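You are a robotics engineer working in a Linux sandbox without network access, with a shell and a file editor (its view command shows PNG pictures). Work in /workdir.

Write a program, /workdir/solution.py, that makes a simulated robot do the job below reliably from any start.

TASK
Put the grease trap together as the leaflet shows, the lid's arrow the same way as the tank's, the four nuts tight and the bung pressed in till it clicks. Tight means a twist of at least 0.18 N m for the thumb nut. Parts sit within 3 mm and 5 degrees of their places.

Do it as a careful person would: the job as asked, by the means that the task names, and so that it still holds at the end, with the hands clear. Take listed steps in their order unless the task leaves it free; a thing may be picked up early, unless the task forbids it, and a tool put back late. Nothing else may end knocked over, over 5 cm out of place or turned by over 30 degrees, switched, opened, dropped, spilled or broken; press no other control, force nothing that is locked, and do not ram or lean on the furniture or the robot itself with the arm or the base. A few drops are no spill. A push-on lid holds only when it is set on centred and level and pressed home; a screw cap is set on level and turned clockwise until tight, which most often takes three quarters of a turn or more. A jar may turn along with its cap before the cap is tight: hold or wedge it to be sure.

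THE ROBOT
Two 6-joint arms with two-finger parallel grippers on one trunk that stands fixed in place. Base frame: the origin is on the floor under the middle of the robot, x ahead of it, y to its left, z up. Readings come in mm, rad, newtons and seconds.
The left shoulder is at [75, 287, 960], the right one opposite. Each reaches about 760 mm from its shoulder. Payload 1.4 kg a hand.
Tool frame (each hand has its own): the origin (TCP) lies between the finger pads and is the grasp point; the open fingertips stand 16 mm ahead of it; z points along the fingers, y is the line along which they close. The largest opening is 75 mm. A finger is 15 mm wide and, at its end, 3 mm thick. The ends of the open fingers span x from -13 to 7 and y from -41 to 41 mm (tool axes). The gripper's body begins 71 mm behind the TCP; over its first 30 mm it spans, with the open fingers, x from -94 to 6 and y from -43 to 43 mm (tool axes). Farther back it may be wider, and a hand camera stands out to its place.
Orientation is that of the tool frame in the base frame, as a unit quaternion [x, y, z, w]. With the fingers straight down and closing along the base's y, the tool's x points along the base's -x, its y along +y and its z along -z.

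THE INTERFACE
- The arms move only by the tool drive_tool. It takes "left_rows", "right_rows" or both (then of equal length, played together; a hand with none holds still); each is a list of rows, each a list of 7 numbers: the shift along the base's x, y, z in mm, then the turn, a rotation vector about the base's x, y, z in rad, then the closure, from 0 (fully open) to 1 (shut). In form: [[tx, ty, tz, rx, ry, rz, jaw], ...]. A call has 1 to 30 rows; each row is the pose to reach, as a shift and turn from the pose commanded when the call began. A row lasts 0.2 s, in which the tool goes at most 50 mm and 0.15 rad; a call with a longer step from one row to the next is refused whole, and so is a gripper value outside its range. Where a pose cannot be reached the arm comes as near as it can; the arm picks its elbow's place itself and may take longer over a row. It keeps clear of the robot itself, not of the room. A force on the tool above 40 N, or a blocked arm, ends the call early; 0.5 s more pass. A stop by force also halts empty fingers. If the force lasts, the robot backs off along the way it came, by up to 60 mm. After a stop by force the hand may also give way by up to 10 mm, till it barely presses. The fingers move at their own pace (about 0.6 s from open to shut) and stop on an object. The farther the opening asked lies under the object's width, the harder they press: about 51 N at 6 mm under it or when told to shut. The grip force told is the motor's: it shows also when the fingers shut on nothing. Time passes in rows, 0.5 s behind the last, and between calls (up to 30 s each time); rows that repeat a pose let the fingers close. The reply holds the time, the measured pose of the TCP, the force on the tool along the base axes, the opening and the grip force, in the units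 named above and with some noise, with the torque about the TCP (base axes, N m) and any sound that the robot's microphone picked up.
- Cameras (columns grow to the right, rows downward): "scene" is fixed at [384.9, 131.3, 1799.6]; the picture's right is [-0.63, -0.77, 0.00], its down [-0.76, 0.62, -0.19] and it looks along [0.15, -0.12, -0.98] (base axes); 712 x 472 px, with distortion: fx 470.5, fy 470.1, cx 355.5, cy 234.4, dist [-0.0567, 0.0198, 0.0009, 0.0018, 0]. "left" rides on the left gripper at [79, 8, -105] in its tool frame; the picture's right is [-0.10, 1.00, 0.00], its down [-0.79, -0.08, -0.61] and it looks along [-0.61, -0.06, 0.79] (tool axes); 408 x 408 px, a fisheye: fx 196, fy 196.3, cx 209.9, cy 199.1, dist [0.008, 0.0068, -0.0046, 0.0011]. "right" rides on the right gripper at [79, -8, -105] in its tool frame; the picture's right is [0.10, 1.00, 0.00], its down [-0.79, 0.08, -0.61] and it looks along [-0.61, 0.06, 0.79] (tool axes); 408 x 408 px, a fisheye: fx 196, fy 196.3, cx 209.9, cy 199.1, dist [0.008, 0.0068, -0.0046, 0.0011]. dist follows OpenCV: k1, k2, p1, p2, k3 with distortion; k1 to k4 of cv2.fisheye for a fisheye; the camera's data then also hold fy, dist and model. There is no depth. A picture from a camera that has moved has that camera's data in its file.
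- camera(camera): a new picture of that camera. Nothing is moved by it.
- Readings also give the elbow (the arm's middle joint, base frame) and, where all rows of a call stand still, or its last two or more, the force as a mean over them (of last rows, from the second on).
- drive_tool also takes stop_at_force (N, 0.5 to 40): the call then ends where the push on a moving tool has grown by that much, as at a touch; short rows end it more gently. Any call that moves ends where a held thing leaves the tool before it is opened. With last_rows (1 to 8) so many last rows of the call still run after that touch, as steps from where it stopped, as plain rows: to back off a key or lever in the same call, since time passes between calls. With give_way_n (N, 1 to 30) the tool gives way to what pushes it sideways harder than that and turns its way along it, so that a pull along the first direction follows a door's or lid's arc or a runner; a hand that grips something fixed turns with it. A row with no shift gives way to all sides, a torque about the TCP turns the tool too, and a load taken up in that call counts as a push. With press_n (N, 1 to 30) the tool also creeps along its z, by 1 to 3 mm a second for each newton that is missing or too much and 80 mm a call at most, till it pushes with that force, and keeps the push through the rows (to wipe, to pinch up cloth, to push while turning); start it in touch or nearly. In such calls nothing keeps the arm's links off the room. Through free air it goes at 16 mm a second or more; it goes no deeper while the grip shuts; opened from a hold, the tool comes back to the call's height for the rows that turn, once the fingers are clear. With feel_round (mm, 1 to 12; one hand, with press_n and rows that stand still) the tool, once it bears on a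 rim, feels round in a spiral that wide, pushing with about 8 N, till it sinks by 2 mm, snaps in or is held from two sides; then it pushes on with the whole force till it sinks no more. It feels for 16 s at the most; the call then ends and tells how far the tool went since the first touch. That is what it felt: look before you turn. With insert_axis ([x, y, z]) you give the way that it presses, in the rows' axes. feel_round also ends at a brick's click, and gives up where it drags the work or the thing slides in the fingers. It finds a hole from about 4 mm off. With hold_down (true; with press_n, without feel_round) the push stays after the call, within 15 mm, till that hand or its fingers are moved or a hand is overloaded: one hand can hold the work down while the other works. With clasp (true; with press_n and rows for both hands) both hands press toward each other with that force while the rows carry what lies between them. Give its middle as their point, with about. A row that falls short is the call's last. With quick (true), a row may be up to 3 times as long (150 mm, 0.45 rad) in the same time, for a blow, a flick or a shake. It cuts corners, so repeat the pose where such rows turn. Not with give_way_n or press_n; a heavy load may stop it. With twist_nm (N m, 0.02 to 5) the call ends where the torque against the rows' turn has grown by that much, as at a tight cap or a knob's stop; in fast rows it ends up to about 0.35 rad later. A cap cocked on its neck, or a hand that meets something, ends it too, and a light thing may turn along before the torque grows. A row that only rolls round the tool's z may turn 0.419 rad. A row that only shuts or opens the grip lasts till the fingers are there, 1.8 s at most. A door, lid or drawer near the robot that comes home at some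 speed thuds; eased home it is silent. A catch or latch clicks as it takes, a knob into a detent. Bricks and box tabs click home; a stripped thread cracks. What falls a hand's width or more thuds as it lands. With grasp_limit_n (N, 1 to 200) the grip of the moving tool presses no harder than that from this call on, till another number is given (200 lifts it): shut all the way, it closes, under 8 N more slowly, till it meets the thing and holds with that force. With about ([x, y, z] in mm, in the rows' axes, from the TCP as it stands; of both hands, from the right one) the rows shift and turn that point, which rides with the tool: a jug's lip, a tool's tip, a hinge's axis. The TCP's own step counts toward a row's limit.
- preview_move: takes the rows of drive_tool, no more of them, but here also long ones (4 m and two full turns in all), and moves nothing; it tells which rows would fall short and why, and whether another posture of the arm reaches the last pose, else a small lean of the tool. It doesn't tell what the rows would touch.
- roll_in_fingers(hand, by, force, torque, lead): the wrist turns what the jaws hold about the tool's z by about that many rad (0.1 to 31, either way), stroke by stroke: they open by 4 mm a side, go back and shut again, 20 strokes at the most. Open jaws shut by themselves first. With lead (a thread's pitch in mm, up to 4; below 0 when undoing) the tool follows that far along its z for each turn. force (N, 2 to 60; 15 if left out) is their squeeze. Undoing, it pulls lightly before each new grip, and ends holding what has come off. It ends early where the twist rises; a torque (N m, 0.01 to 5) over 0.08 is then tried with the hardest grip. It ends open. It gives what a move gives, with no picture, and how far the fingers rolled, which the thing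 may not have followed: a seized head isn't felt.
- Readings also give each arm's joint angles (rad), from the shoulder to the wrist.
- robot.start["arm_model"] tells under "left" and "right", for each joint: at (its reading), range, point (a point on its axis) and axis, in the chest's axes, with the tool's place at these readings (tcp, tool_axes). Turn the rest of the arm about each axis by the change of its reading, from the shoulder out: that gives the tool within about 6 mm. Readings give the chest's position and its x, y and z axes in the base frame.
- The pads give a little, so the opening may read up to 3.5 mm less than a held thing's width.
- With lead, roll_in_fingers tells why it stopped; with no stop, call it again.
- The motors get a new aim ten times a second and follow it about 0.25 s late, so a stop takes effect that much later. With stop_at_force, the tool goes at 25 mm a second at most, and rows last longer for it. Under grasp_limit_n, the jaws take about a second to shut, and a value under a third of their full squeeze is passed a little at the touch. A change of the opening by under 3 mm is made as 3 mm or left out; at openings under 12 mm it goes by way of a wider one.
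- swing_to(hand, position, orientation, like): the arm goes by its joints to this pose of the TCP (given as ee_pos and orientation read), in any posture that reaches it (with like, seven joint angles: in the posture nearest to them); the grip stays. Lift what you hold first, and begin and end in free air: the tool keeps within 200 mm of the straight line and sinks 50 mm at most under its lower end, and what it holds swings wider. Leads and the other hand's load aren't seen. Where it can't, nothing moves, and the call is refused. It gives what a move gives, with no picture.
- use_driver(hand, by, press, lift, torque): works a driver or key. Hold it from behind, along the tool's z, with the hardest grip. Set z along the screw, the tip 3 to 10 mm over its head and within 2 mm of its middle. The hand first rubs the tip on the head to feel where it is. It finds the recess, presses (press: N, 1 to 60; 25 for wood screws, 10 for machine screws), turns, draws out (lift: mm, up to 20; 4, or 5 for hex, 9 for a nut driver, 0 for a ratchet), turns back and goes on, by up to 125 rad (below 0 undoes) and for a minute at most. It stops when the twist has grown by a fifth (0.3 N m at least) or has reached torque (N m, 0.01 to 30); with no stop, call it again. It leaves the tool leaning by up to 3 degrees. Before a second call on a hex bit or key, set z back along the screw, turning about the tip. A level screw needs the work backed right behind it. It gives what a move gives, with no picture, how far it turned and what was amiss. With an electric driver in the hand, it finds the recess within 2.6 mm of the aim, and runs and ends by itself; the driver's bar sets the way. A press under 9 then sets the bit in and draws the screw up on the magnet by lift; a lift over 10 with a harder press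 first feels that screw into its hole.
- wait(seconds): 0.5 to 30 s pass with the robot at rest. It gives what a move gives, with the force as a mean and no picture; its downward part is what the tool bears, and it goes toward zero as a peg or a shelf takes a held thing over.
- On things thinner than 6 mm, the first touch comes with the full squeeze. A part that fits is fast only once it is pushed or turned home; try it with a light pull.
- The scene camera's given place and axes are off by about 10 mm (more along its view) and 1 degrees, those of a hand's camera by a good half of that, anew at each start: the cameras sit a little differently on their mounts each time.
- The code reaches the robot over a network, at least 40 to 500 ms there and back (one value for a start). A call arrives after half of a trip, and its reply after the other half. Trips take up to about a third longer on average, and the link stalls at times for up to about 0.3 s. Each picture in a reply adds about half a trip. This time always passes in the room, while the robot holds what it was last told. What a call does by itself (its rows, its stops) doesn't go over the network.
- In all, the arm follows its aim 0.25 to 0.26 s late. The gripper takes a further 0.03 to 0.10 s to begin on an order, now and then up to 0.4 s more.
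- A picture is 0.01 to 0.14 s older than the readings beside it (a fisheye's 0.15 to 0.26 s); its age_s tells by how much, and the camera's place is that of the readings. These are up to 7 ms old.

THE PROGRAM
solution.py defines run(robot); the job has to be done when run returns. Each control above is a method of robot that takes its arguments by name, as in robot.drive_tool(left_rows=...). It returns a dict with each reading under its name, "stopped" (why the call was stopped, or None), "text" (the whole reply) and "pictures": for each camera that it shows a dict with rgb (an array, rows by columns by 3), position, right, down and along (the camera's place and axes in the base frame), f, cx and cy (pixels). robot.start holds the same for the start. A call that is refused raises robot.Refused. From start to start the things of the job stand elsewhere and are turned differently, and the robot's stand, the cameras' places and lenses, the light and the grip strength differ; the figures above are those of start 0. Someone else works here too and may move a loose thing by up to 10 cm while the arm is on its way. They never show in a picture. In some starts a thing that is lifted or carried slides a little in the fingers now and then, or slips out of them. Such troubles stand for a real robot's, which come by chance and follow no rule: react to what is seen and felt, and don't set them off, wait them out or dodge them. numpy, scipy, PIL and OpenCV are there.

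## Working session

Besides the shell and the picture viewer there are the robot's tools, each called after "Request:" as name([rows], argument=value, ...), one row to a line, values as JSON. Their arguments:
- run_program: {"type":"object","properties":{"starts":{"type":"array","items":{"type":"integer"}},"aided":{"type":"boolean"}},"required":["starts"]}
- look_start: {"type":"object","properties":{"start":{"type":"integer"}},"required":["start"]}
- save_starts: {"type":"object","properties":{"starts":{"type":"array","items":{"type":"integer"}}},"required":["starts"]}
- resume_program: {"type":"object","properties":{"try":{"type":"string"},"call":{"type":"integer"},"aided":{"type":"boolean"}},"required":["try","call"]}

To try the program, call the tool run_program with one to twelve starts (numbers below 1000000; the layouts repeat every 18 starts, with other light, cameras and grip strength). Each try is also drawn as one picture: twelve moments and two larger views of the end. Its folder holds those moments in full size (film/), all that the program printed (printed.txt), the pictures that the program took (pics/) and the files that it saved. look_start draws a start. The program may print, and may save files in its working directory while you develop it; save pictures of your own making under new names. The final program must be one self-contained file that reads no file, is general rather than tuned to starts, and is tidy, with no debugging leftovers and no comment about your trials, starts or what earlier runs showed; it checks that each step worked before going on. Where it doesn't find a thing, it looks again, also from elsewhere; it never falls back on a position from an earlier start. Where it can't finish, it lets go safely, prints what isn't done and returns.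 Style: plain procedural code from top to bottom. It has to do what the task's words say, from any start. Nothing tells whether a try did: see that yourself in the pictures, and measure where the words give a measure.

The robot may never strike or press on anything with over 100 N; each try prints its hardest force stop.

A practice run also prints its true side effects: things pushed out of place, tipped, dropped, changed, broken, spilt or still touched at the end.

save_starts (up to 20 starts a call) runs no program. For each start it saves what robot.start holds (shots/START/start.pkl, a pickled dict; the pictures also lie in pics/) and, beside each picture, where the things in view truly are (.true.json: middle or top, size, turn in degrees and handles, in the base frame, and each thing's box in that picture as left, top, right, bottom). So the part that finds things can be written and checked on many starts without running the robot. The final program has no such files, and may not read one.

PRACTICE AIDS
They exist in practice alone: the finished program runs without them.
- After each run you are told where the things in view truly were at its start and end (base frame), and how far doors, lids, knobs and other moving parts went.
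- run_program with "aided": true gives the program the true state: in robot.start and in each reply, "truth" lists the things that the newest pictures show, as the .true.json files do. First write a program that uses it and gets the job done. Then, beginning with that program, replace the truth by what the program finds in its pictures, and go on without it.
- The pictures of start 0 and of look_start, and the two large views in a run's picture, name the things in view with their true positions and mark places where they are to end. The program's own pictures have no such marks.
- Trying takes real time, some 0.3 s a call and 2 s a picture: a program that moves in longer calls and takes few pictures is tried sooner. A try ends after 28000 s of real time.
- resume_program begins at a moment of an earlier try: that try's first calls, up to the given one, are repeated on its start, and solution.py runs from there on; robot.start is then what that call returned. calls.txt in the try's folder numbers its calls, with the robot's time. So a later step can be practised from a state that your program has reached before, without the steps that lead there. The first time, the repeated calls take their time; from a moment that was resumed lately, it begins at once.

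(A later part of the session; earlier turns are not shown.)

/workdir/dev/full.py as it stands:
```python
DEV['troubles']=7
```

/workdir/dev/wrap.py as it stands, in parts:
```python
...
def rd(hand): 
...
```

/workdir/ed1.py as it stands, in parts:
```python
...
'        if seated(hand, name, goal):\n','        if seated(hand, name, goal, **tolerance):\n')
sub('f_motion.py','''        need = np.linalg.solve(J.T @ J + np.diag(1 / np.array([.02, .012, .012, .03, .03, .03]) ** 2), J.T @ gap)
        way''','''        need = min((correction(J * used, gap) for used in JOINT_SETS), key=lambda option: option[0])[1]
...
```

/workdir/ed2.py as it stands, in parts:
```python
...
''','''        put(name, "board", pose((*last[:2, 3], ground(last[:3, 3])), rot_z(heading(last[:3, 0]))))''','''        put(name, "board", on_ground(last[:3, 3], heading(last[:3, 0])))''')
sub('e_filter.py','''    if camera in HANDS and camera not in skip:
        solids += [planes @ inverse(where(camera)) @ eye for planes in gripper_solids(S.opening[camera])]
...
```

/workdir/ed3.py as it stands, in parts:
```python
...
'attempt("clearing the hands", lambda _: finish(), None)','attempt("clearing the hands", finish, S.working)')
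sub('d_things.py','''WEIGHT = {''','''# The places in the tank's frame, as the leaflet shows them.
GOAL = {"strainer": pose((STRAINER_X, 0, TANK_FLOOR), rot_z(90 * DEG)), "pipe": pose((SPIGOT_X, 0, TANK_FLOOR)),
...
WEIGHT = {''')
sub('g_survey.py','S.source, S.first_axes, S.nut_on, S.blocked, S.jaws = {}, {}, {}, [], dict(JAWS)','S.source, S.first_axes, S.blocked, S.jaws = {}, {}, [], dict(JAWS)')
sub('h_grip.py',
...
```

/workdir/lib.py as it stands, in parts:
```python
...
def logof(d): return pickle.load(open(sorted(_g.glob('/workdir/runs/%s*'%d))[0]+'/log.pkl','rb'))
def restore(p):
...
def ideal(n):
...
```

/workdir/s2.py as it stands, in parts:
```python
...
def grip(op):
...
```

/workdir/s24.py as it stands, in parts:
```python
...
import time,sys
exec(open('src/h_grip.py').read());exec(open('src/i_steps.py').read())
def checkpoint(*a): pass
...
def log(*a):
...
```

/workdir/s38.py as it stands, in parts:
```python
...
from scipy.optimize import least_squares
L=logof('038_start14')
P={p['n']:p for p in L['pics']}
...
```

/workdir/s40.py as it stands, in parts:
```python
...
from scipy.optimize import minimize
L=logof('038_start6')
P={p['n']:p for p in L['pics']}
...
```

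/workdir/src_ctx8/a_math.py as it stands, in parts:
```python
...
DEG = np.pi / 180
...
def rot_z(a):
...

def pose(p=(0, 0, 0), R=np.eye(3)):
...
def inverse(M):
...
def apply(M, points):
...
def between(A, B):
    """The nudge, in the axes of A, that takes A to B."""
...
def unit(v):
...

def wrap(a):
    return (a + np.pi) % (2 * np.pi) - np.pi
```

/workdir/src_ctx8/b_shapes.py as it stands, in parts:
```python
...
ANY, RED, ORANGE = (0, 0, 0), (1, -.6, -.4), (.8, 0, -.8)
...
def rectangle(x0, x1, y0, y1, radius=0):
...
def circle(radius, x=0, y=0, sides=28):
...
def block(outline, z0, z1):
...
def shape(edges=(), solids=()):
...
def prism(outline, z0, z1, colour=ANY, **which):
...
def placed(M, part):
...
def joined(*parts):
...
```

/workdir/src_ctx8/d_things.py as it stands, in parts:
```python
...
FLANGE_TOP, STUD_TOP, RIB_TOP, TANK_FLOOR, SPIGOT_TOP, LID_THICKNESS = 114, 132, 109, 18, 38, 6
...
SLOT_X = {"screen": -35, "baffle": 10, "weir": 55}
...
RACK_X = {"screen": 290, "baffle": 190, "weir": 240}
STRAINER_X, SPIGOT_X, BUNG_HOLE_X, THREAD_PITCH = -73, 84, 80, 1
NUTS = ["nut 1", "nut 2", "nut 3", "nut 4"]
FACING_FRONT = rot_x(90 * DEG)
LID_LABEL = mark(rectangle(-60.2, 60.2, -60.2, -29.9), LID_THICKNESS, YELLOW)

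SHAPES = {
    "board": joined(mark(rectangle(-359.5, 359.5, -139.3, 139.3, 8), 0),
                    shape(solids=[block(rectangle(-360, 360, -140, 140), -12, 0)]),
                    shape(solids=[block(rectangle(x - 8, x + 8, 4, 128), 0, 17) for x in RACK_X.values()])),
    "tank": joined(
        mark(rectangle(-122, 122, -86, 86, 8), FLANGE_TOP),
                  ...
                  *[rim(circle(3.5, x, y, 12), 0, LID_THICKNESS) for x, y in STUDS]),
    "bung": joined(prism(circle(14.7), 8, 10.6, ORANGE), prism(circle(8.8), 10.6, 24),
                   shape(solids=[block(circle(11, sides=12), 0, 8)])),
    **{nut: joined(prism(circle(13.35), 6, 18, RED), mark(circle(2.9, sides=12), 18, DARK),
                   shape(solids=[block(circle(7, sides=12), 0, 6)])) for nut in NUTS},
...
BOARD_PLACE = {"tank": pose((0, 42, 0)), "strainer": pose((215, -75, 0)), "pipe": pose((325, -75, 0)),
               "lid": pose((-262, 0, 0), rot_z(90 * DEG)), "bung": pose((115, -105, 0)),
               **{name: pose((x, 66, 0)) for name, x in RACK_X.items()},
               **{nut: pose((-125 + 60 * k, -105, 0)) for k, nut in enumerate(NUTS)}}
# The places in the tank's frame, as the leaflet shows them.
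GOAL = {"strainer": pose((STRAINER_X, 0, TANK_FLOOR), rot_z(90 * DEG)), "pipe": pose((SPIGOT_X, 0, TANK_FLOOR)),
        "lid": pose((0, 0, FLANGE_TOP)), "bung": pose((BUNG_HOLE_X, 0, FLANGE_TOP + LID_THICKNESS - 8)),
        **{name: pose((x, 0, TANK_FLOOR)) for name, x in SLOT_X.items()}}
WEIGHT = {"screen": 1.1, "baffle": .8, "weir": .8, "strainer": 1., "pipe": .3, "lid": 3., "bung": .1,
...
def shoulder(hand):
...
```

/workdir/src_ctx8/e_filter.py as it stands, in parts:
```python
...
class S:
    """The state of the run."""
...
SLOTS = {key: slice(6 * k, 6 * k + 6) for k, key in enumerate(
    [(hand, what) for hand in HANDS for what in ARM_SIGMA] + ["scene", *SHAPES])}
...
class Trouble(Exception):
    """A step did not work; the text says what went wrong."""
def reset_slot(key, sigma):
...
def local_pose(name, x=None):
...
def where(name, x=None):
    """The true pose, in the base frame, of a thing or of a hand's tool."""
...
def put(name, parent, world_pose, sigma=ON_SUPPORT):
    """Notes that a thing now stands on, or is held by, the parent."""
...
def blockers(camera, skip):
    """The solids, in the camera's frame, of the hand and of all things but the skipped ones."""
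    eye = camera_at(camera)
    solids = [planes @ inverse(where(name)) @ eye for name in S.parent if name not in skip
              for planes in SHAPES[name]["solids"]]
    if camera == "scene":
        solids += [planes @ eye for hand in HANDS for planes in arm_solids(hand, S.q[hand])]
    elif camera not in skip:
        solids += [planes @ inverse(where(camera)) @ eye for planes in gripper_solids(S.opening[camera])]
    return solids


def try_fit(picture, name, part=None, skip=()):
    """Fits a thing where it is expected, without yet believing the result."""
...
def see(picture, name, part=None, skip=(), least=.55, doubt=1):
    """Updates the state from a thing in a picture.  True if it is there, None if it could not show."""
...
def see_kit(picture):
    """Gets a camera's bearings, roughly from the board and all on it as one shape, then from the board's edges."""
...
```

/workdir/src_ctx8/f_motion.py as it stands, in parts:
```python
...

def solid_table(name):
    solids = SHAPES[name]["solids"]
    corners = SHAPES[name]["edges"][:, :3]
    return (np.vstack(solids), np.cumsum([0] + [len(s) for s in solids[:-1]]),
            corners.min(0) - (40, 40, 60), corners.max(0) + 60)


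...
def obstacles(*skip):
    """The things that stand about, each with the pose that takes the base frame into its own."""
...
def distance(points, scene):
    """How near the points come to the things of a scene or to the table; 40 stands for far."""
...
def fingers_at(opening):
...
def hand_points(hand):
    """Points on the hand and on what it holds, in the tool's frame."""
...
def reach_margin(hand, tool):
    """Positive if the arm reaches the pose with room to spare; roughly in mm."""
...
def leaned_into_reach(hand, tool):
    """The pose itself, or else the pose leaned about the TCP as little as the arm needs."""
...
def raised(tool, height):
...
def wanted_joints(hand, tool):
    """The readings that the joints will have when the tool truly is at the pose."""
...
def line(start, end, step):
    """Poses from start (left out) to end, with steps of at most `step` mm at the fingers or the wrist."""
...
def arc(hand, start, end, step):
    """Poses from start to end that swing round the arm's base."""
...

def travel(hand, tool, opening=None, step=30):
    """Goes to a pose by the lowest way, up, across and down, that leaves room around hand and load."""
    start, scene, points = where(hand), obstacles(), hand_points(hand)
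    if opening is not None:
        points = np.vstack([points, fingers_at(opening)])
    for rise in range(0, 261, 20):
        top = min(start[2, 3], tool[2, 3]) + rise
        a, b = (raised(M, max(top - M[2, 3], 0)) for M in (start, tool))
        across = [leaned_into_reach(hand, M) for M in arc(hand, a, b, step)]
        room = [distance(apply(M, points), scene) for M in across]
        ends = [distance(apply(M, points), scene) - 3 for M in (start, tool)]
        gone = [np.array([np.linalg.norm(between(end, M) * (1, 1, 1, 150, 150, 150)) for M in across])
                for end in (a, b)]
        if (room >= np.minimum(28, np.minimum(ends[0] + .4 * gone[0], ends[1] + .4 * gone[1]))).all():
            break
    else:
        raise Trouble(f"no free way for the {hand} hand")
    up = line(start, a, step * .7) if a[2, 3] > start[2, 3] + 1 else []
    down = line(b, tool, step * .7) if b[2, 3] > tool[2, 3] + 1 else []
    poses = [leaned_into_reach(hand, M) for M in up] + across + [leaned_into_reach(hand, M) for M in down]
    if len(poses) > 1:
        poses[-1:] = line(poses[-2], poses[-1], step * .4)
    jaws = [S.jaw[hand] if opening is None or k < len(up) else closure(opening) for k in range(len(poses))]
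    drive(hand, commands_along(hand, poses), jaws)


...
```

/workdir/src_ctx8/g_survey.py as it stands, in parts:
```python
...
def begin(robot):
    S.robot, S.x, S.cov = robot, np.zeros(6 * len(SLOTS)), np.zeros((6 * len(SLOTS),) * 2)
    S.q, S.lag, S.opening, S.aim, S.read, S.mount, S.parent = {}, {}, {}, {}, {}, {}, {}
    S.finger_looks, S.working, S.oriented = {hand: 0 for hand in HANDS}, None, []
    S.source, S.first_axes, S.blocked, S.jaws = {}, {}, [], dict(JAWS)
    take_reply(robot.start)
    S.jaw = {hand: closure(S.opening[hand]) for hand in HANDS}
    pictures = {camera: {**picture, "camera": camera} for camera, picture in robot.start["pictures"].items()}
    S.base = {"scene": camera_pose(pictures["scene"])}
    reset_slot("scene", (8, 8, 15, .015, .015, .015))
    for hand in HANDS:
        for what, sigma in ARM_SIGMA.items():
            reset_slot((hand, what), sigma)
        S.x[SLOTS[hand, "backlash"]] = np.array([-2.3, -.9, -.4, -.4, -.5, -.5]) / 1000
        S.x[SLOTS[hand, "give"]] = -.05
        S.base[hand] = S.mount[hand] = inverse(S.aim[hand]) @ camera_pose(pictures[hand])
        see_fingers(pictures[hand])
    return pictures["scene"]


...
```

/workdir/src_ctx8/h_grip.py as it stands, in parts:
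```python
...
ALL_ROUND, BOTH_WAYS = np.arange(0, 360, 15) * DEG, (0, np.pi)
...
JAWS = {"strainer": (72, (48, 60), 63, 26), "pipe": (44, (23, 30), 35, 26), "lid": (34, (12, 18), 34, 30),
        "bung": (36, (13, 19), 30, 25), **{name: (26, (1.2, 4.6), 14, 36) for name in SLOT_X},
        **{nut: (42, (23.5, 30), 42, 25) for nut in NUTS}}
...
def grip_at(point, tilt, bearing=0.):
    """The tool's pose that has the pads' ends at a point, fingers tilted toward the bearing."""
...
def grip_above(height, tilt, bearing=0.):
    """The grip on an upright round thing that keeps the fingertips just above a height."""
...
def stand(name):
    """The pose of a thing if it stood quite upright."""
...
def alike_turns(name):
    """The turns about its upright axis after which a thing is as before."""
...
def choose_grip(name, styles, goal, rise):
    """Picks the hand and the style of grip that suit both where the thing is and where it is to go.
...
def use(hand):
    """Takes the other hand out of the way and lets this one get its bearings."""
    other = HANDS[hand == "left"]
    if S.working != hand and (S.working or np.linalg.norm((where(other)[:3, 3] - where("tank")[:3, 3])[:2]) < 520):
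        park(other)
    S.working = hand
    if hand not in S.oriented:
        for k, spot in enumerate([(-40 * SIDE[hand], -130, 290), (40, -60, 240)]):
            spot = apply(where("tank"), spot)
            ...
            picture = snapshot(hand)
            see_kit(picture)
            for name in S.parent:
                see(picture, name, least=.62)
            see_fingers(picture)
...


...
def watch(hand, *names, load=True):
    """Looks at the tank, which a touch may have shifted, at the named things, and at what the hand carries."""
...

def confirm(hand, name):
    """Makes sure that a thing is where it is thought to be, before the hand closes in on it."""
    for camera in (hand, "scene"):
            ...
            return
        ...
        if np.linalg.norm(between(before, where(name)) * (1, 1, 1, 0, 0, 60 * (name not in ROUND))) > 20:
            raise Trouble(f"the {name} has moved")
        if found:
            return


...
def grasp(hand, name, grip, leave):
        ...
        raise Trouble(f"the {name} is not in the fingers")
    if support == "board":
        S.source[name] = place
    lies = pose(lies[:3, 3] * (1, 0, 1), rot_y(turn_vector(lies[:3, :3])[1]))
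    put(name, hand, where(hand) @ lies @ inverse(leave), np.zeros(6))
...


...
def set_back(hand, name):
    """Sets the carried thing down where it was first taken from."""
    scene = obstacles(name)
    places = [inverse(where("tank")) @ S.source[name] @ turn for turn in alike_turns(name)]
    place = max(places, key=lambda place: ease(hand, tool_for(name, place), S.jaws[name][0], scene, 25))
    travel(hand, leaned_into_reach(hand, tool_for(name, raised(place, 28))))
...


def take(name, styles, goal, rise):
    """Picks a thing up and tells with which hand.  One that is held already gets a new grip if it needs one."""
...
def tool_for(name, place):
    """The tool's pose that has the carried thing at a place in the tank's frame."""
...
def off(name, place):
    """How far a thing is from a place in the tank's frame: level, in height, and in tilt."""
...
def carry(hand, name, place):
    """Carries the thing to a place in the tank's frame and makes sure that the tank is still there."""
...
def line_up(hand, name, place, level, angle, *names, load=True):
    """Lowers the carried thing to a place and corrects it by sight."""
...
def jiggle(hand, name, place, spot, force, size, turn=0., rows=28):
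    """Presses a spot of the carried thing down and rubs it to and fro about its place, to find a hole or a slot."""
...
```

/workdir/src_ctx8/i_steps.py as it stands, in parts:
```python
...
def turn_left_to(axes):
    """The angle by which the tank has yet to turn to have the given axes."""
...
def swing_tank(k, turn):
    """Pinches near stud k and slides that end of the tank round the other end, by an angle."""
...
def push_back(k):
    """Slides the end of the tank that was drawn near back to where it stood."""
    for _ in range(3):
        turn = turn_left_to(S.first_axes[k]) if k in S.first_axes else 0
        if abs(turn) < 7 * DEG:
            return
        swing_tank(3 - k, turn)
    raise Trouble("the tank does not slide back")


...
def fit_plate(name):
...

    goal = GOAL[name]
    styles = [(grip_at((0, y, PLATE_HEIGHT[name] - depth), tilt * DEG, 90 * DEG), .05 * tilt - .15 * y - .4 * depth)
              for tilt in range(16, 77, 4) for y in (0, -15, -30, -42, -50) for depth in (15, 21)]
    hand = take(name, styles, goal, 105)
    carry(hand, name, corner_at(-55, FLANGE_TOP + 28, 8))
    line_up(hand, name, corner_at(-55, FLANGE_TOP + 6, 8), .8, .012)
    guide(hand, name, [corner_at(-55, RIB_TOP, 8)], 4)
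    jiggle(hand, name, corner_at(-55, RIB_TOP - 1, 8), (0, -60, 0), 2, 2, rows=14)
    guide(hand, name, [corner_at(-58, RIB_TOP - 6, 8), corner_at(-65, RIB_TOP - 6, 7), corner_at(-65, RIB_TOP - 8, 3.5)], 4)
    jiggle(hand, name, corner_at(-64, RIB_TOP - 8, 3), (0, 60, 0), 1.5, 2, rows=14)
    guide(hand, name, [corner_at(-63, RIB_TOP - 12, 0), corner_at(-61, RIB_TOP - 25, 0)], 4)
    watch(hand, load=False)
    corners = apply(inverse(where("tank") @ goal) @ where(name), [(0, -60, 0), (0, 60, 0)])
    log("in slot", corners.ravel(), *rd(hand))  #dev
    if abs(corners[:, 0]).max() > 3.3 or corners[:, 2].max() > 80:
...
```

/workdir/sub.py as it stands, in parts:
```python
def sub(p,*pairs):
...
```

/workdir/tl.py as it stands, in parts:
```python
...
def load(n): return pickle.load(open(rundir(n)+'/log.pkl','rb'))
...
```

View /workdir/v/a.png

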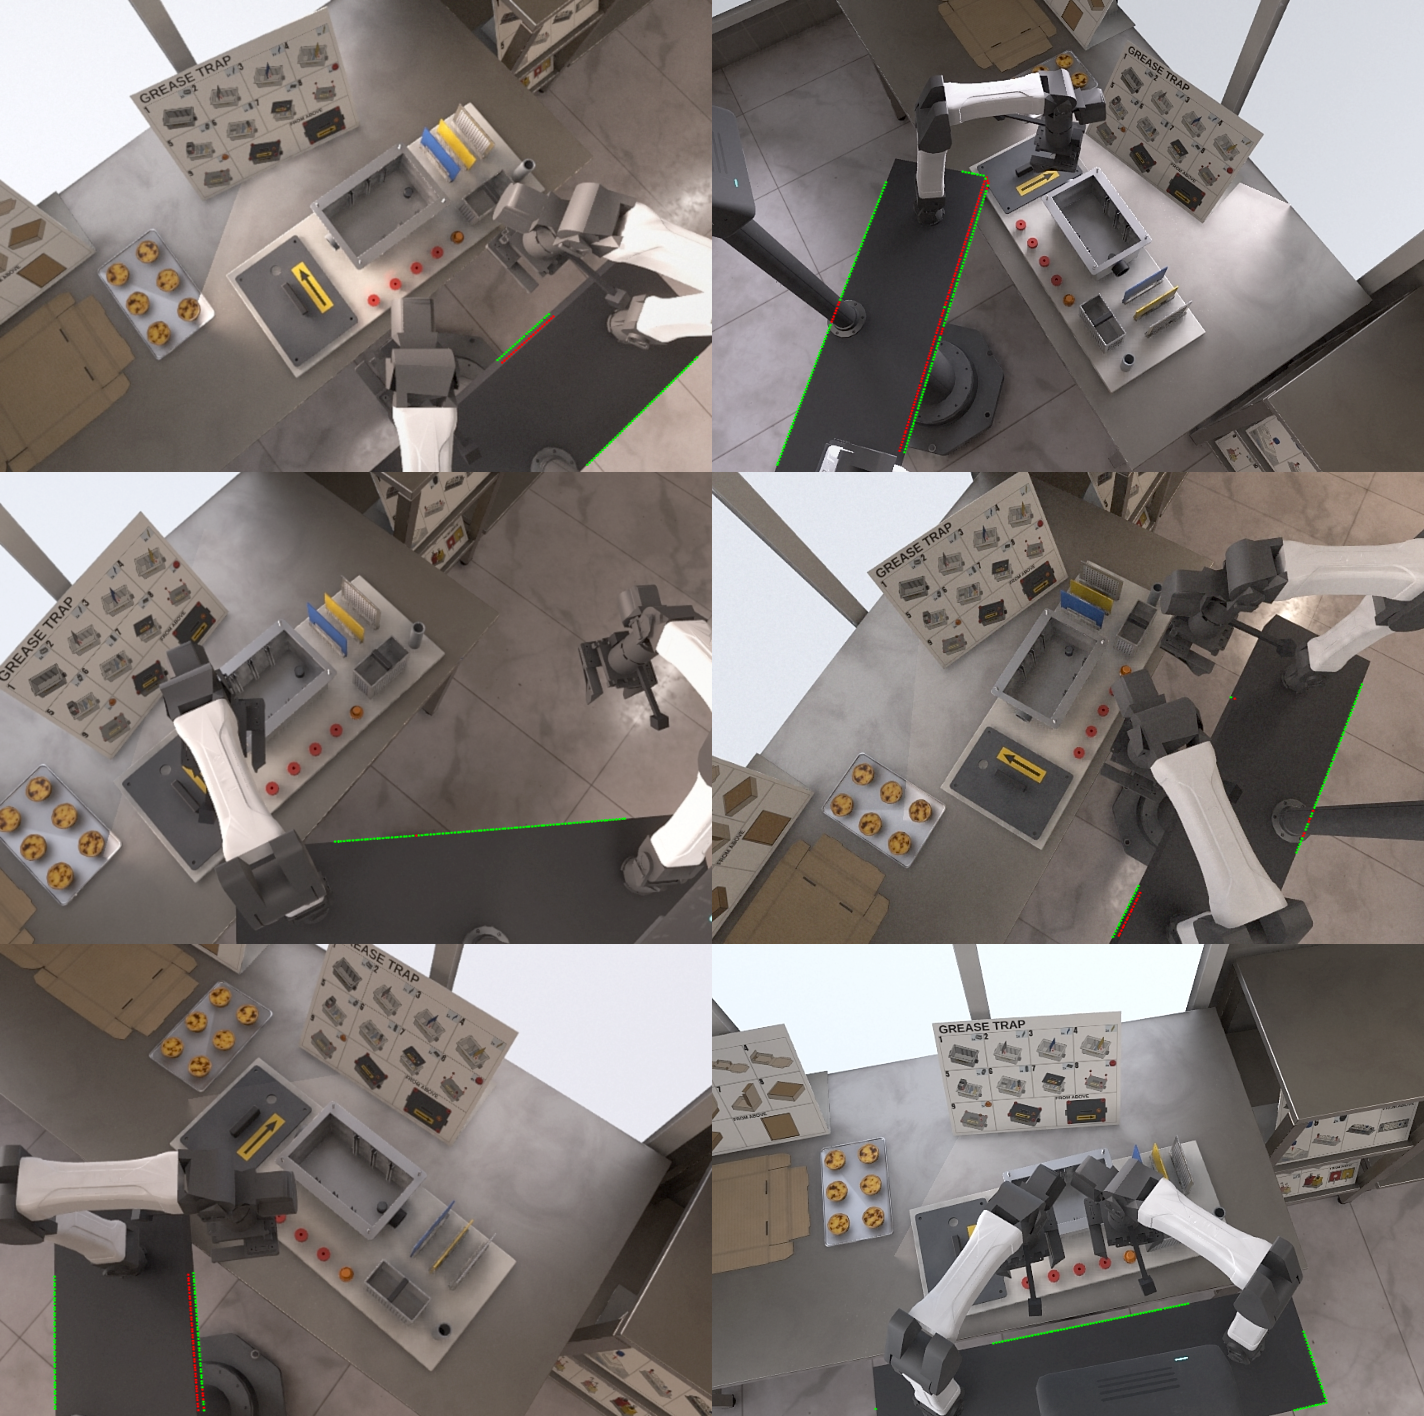

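```bash
cd /workdir; cat sub.py; cat > ed4.py <<'EOF'
from sub import sub
sub('d_things.py','''STRAINER_X, SPIGOT_X, BUNG_HOLE_X, THREAD_PITCH = -73, 84, 80, 1
''','''STRAINER_X, SPIGOT_X, BUNG_HOLE_X, BUNG_PLUG, THREAD_PITCH = -73, 84, 80, 6.2, 1
''','''SHAPES = {
''','''SHAPES = {
    "trunk": shape(solids=[block(rectangle(-110, 185, -455, 455), 815, 880)]),  # the plate under the arms, well grown
''','''                    shape(solids=[block(rectangle(-360, 360, -140, 140), -12, 0)]),
''','''                    shape(solids=[block(rectangle(-360, 360, -140, 140), -12, 0), block(circle(13, 115, -105, 12), 0, 4)]),
''','''    "bung": joined(prism(circle(14.7), 8, 10.6, ORANGE), prism(circle(8.8), 10.6, 24),
                   shape(solids=[block(circle(11, sides=12), 0, 8)])),
''','''    "bung": joined(prism(circle(9.1), .5, BUNG_PLUG, ORANGE, top=False, upright=False),
                   prism(circle(14.4), BUNG_PLUG, 10.5, ORANGE), prism(circle(8.5), 10.5, 24, bottom=False)),
''','''"bung": pose((115, -105, 0)),''','''"bung": pose((115, -105, 1)),''',
'''# The places in the tank's frame''','''# Free places on the board, to set a part down for a new grip.
SPARE_PLACE = {**BOARD_PLACE, "pipe": pose((275, -75, 0)), "bung": pose((65, -100, 0))}
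# The places in the tank's frame''',
'''        "lid": pose((0, 0, FLANGE_TOP)), "bung": pose((BUNG_HOLE_X, 0, FLANGE_TOP + LID_THICKNESS - 8)),
        **{name: pose((x, 0, TANK_FLOOR)) for name, x in SLOT_X.items()}}''',
'''        "lid": pose((0, 0, FLANGE_TOP)), **{name: pose((x, 0, TANK_FLOOR)) for name, x in SLOT_X.items()}}''')
sub('f_motion.py','''def solid_table(name):
    solids = SHAPES[name]["solids"]
    corners = SHAPES[name]["edges"][:, :3]
    return (np.vstack(solids), np.cumsum([0] + [len(s) for s in solids[:-1]]),
            corners.min(0) - (40, 40, 60), corners.max(0) + 60)
''','''def solid_table(name):
    solids = SHAPES[name]["solids"]
    corners = SHAPES[name]["edges"][:, :3]
    return (np.vstack(solids), np.cumsum([0] + [len(s) for s in solids[:-1]]),
            corners.min(0) - (40, 40, 60), corners.max(0) + 60)
''')
sub('d_things.py','''shape(solids=[block(rectangle(-110, 185, -455, 455), 815, 880)]),  # the''','''prism(rectangle(-110, 185, -455, 455), 815, 880),  # the''')
sub('f_motion.py','''def travel(hand, tool, opening=None, step=30):
    """Goes to a pose by the lowest way, up, across and down, that leaves room around hand and load."""
    start, scene, points = where(hand), obstacles(), hand_points(hand)
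    if opening is not None:
        points = np.vstack([points, fingers_at(opening)])
    for rise in range(0, 261, 20):
        top = min(start[2, 3], tool[2, 3]) + rise
        a, b = (raised(M, max(top - M[2, 3], 0)) for M in (start, tool))
        across = [leaned_into_reach(hand, M) for M in arc(hand, a, b, step)]
        room = [distance(apply(M, points), scene) for M in across]
        ends = [distance(apply(M, points), scene) - 3 for M in (start, tool)]
''','''def way_through(poses, step):
    return [M for a, b in zip(poses, poses[1:]) if np.linalg.norm(between(a, b)) > 1 for M in line(a, b, step)]


def out_from_under(hand, tool, points):
    """The pose shifted outward as far as it takes for the hand's points to rise past the robot's trunk."""
    away = unit((tool[:3, 3] - shoulder(hand)) * (1, 1, 0))
    column = np.vstack([apply(raised(tool, height), points) for height in range(0, 121, 40)])
    shift = next((s for s in range(0, 100, 5) if distance(column + s * away, {"trunk": np.eye(4)}) > 0), 0)
    return pose(shift * away) @ tool


def travel(hand, tool, opening=None, step=30):
    """Goes to a pose by the lowest way, up, across and down, that leaves room around hand and load."""
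    start, scene, points = where(hand), obstacles(), hand_points(hand)
    if opening is not None:
        points = np.vstack([points, fingers_at(opening)])
    first, last = (out_from_under(hand, M, points) for M in (start, tool))
    for rise in range(0, 261, 20):
        top = min(start[2, 3], tool[2, 3]) + rise
        a, b = (raised(M, max(top - M[2, 3], 0)) for M in (first, last))
        across = [leaned_into_reach(hand, M) for M in arc(hand, a, b, step)]
        room = [distance(apply(M, points), scene) for M in across]
        ends = [min(distance(apply(M, points), scene) for M in end) - 3 for end in ((first, a), (last, b))]
''','''    up = line(start, a, step * .7) if a[2, 3] > start[2, 3] + 1 else []
    down = line(b, tool, step * .7) if b[2, 3] > tool[2, 3] + 1 else []
''','''    up, down = way_through([start, first, a], step * .7), way_through([b, last, tool], step * .7)
''')
sub('g_survey.py','''    S.source, S.first_axes, S.blocked, S.jaws = {}, {}, [], dict(JAWS)
''','''    S.first_axes, S.blocked, S.jaws = {}, [], dict(JAWS)
''','''    reset_slot("scene", (8, 8, 15, .015, .015, .015))
''','''    reset_slot("scene", (8, 8, 15, .015, .015, .015))
    put("trunk", None, np.eye(4), np.zeros(6))
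''')
sub('e_filter.py','''    solids = [planes @ inverse(where(name)) @ eye for name in S.parent if name not in skip
''','''    solids = [planes @ inverse(where(name)) @ eye for name in S.parent if name not in (*skip, "trunk")
''')
sub('h_grip.py','''            for name in S.parent:
                see(picture, name, least=.62)''','''            for name in ("board", *BOARD_PLACE):
                see(picture, name, least=.62)''',
'''    if support == "board":
        S.source[name] = place
''','',
'''    """Sets the carried thing down where it was first taken from."""
    scene = obstacles(name)
    places = [inverse(where("tank")) @ S.source[name] @ turn for turn in alike_turns(name)]
''','''    """Sets the carried thing down on the board."""
    scene = obstacles(name)
    places = [inverse(where("tank")) @ where("board") @ SPARE_PLACE[name] @ turn for turn in alike_turns(name)]
''')
sub('i_steps.py','''    goal = GOAL[name]
    styles = [(grip_above(12.5, tilt * DEG), .15 * tilt) for tilt in range(0, 41, 5)]
    hand = take(name, styles, goal, 30)
    carry(hand, name, raised(goal, 32))
    line_up(hand, name, raised(goal, 12), .6, .02, "lid")
    for k in range(5):
        jiggle(hand, name, raised(goal, 7), (0, 0, 0), 3.5, 1.5 + .5 * k, rows=20)
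        watch(hand, "lid")
        log("in hole", np.array(off(name, goal)), *rd(hand))  #dev
        if off(name, goal)[1] < 6.3:
            break
    else:
        raise Trouble("the bung does not find its hole")
''','''    goal = local_pose("lid") @ pose((BUNG_HOLE_X, 0, LID_THICKNESS - BUNG_PLUG))
    styles = [(grip_above(11.5, tilt * DEG), .15 * tilt) for tilt in range(0, 41, 5)]
    hand = take(name, styles, goal, 30)
    carry(hand, name, raised(goal, 32))
    line_up(hand, name, raised(goal, 11), .6, .02, "lid")
    for k in range(5):
        jiggle(hand, name, raised(goal, 4), (0, 0, 0), 3.5 + .7 * k, 1.5 + .5 * k, rows=20)
        watch(hand, "lid")
        level, above, _ = off(name, goal)
        log("in hole", np.array(off(name, goal)), *rd(hand))  #dev
        if above < 4.3 or level > 5:
            break
    if above > 5.5 or level > 3:
        raise Trouble("the bung does not find its hole")
''')
EOF
python3 ed4.py; python3 chk.py | grep -v "unused local"; python3 s24.py "range(18)" nut 2>&1 | grep "start\|nut\|bung\|room" | cut -c1-120 | awk '/start/{print; next} {if ($3+0<2 || $2+0<2 && $1!="nut" || /room/) print}'
```

```text
def sub(p,*pairs):
    p='/workdir/src/'+p if '/' not in p else p
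    s=open(p).read()
    for a,b in zip(pairs[::2],pairs[1::2]):
        assert a in s,(p,a); s=s.replace(a,b)
    open(p,'w').write(s)
unused globals ['run', 'solid_table', 'wrap']
S never set set() S never read set()
lines 2013 longest 132 >125: 2
start 0
  bung      11.3 right tilt 35 bearing  105 [ 0.  0. 19.] take 118 6.1 short 0 leave [81, 69] 4.3
start 1
  bung      14.9 left  tilt  0 bearing    0 [ 0.  0. 16.] take 87 6.8 short 0 leave [40, 20] 4.1
start 2
  bung      14.2 left  tilt 15 bearing   15 [-0. -0. 18.] take 126 4.9 short 0 leave [39, 27] 4.1
start 3
  bung      14.2 left  tilt  0 bearing    0 [ 0.  0. 16.] take 88 6.8 short 0 leave [22, 18] 4.1
start 4
  bung      15.2 left  tilt  0 bearing    0 [ 0.  0. 16.] take 99 6.8 short 0 leave [46, 24] 4.1
start 5
  bung      11.3 right tilt 35 bearing  105 [ 0.  0. 19.] take 130 6.1 short 0 leave [71, 59] 4.3
start 6
  bung      11.1 right tilt 35 bearing  105 [ 0.  0. 19.] take 140 6.1 short 0 leave [63, 51] 4.3
start 7
  bung      15.1 left  tilt  0 bearing    0 [ 0.  0. 16.] take 94 6.8 short 0 leave [41, 20] 4.1
start 8
  bung      12.9 left  tilt 20 bearing   15 [ 0.  0. 18.] take 159 4.8 short 0 leave [48, 35] 4.2
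start 9
  bung      11.2 right tilt 35 bearing  105 [ 0.  0. 19.] take 129 6.1 short 0 leave [72, 60] 4.3
start 10
  bung      14.9 left  tilt  0 bearing    0 [ 0.  0. 16.] take 69 6.8 short 0 leave [40, 20] 4.1
start 11
  bung      14.8 right tilt  0 bearing -180 [ 0.  0. 16.] take 173 6.8 short 0 leave [42, 21] 4.1
start 12
  bung      14.8 left  tilt  0 bearing    0 [ 0.  0. 16.] take 98 6.8 short 0 leave [39, 19] 4.1
start 13
  bung      15.1 left  tilt  0 bearing    0 [ 0.  0. 16.] take 87 6.8 short 0 leave [39, 19] 4.1
start 14
  bung      14.2 left  tilt 15 bearing   15 [-0. -0. 18.] take 114 4.9 short 0 leave [33, 21] 4.1
start 15
  bung      15.2 left  tilt  0 bearing    0 [ 0.  0. 16.] take 95 6.8 short 0 leave [41, 21] 4.1
start 16
  bung      13.0 left  tilt 20 bearing   15 [ 0.  0. 18.] take 152 4.8 short 0 leave [49, 36] 4.2
start 17
  bung      15.2 left  tilt  0 bearing    0 [ 0.  0. 16.] take 82 6.8 short 0 leave [41, 21] 4.1
```

```bash
cd /workdir; python3 - <<'EOF'
from sub import sub
sub('f_motion.py','''        ends = [min(distance(apply(M, points), scene) for M in end) - 3 for end in ((first, a), (last, b))]
''','''        ends = [distance(apply(M, points), scene) - 3 for M in (first, last)]
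''')
EOF
python3 s24.py "4,17" nut 2>&1 | cut -c1-120
cat > s42.py <<'EOF'
from lib import *
exec(open('src/h_grip.py').read());exec(open('src/i_steps.py').read())
def log(*a): pass
for n in (1,4,8,10,14,17,11):
    ideal(n);hand='left';name='lid'
    styles = [(grip_at((-.5 * tilt * np.cos(bearing), 0, 16), tilt * DEG, bearing), .15 * tilt) for tilt in range(0, 51, 5) for bearing in BOTH_WAYS]
    sc,hand,grip,leave=choose_grip(name,styles,GOAL[name],30)
    T=raised(stand(name)@grip,38);S.q[hand]=wanted_joints(hand,T);S.lag[hand]=np.zeros(6);S.opening[hand]=16
    put(name,hand,where(hand)@inverse(grip))
    got=[]
    def commands_along(h,poses): got.extend(poses);return poses
    def drive(*a,**k): pass
    travel(hand,leaned_into_reach(hand,tool_for(name,pose((0,-65,STUD_TOP+16)))))
    pts=hand_points(hand);true=block(rectangle(-90,170,-435,435),827,867)
    room=min((apply(M,pts)@true[:,:3].T+true[:,3]).max(1).min() for A,B in zip(got,got[1:]) for M in line(A,B,3))
    print(n,hand,len(got),'shift',round(np.linalg.norm(between(T,out_from_under(hand,T,pts)))),'top',round(max(M[2,3] for M in got)),'room to plate',round(room), 'min reach',round(min(reach_margin(hand,M) for M in got)))
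EOF
python3 s42.py
```

```text
start 4
  nut 4     11.2 left  tilt  0 bearing    0 [0. 0. 9.] take 153 2.8 short 0 leave [38, 20] 7.8
    stroke 10.00 70.00 -70.00
  nut 3      8.7 left  tilt 25 bearing    0 [ 0.  0. 11.] take 87 2.9 short 0 leave [40, 30] 7.9
    stroke 35.00 70.00 -70.00
  nut 2     10.9 left  tilt  0 bearing    0 [0. 0. 9.] take 124 2.8 short 0 leave [39, 21] 7.8
    stroke 10.00 70.00 -70.00
  nut 1     11.0 left  tilt  0 bearing  -15 [0. 0. 9.] take 72 2.8 short 0 leave [92, 73] 7.8
    stroke 10.00 70.00 -70.00
  bung      15.2 left  tilt  0 bearing    0 [ 0.  0. 16.] take 99 6.8 short 0 leave [46, 24] 4.1
start 17
  nut 4     11.7 left  tilt  0 bearing    0 [0. 0. 9.] take 138 2.8 short 0 leave [37, 20] 7.8
    stroke 10.00 70.00 -70.00
  nut 3      9.0 left  tilt 25 bearing    0 [ 0.  0. 11.] take 95 2.9 short 0 leave [34, 24] 7.9
    stroke 40.00 70.00 -70.00
  nut 2     10.7 left  tilt  0 bearing    0 [0. 0. 9.] take 134 2.8 short 0 leave [38, 20] 7.8
    stroke 10.00 70.00 -70.00
  nut 1     11.2 left  tilt  0 bearing  -15 [0. 0. 9.] take 80 2.8 short 0 leave [92, 73] 7.8
    stroke 10.00 70.00 -70.00
  bung      15.2 left  tilt  0 bearing    0 [ 0.  0. 16.] take 82 6.8 short 0 leave [41, 21] 4.1Traceback (most recent call last):
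  File "/workdir/src/f_motion.py", line 98, in drive
    reply = S.robot.drive_tool(**{hand + "_rows": rows}, **options)
            ^^^^^^^^^^^^^^^^^^
AttributeError: '_Fake' object has no attribute 'drive_tool'

During handling of the above exception, another exception occurred:

Traceback (most recent call last):
  File "/workdir/s42.py", line 13, in <module>
    travel(hand,leaned_into_reach(hand,tool_for(name,pose((0,-65,STUD_TOP+16)))))
    ~~~~~~^^^^^^^^^^^^^^^^^^^^^^^^^^^^^^^^^^^^^^^^^^^^^^^^^^^^^^^^^^^^^^^^^^^^^^^
  File "/workdir/src/f_motion.py", line 228, in travel
    drive(hand, commands_along(hand, poses), jaws)
    ~~~~~^^^^^^^^^^^^^^^^^^^^^^^^^^^^^^^^^^^^^^^^^
  File "/workdir/src/f_motion.py", line 99, in drive
    except S.robot.Refused as refusal:
           ^^^^^^^^^^^^^^^
AttributeError: '_Fake' object has no attribute 'Refused'
```

```bash
cd /workdir; sed -i 's/^from lib import \*/exec(open("lib.py").read())/' s42.py; python3 s42.py
```

```text
1 left 28 shift 25 top 956 room to plate 20 min reach 28
4 left 28 shift 40 top 956 room to plate 17 min reach 33
8 left 26 shift 0 top 956 room to plate 49 min reach 30
10 left 29 shift 50 top 956 room to plate 20 min reach 25
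14 left 29 shift 45 top 956 room to plate 21 min reach 18
17 left 29 shift 55 top 956 room to plate 19 min reach 30
11 left 26 shift 0 top 956 room to plate 64 min reach 45
```

```bash
cd /workdir; python3 - <<'EOF'
from sub import sub
sub('f_motion.py','''{"trunk": np.eye(4)}) > 0), 0)''','''{"trunk": np.eye(4)}) > 8), 0)''')
EOF
cat > s43.py <<'EOF'
exec(open("lib.py").read())
import time
def log(*a): pass
for run,ns in (('038_start14',(209,211,214)),('038_start6',(249,251,252,254))):
  L=logof(run);P={p['n']:p for p in L['pics']}
  for n in ns:
    if n not in P: continue
    pic=restore(P[n]);S.x=np.r_[S.x,np.zeros(6)];S.cov=np.pad(S.cov,(0,6))
    k=SLOTS['trunk'].start;order=np.r_[:k,len(S.x)-6:len(S.x),k:len(S.x)-6];S.x=S.x[order];S.cov=S.cov[np.ix_(order,order)]
    see_kit(pic);a=try_fit(pic,'lid')[0];la=try_fit(pic,'lid',LID_LABEL)[0]
    put('lid','board',where('lid')@pose(R=rot_z(np.pi)));b=try_fit(pic,'lid')[0];lb=try_fit(pic,'lid',LID_LABEL)[0]
    print(n,[(f['count'],round(f['match'],2),round(f['score'])) if f else None for f in (a,b,la,lb)])
EOF
python3 s43.py
```

```text
209 [(357, np.float64(0.88), 77), (356, np.float64(0.67), 45), (69, np.float64(0.92), 33), (72, np.float64(0.02), -19)]
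211 [(381, np.float64(0.87), 77), (387, np.float64(0.69), 48), (66, np.float64(0.92), 31), (73, np.float64(0.03), -20)]
214 [(393, np.float64(0.86), 75), (410, np.float64(0.68), 44), (68, np.float64(0.92), 32), (75, np.float64(0.03), -20)]
252 [(399, np.float64(0.89), 73), (425, np.float64(0.75), 52), (52, np.float64(0.92), 24), (51, np.float64(0.09), -13)]
```

```bash
cd /workdir; python3 - <<'EOF'
from sub import sub
sub('h_grip.py','''def confirm(hand, name):
''','''def check_arrow(picture):
    """The lid's outline fits both ways round; its label tells which way the arrow points."""
    turned = pose(R=rot_z(np.pi))
    fits = [try_fit(picture, "lid", label)[0] for label in (LID_LABEL, placed(turned, LID_LABEL))]
    if all(fits) and fits[1]["match"] > fits[0]["match"] + .5:
        put("lid", S.parent["lid"], where("lid") @ turned)
        raise Trouble("the lid lies the other way round")


def confirm(hand, name):
''','''            raise Trouble(f"the {name} has moved")
''','''            raise Trouble(f"the {name} has moved")
        if name == "lid":
            check_arrow(picture)
''')
sub('i_steps.py','''    """Slides the end of the tank that was drawn near back to where it stood."""
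    for _ in range(3):
        turn = turn_left_to(S.first_axes[k]) if k in S.first_axes else 0
        if abs(turn) < 7 * DEG:
            return
        swing_tank(3 - k, turn)
    raise Trouble("the tank does not slide back")
''','''    """Slides the end of the tank that was drawn near back to where it stood."""
    for _ in range(3 if S.setbacks < 4 else 0):
        turn = turn_left_to(S.first_axes[k]) if k in S.first_axes else 0
        if abs(turn) < 7 * DEG:
            return
        swing_tank(3 - k, turn)
    print("The tank may not be quite back where it stood.")
''')
sub('a_math.py','''

def wrap(a):
    return (a + np.pi) % (2 * np.pi) - np.pi
''','')
EOF
echo "def wrap(a): return (a + np.pi) % (2 * np.pi) - np.pi" >> lib.py; python3 chk.py | grep -v "unused local"; python3 build.py dev/full.py
```

```text
unused globals ['run', 'solid_table']
S never set set() S never read set()
lines 2020 longest 132 >125: 2
```

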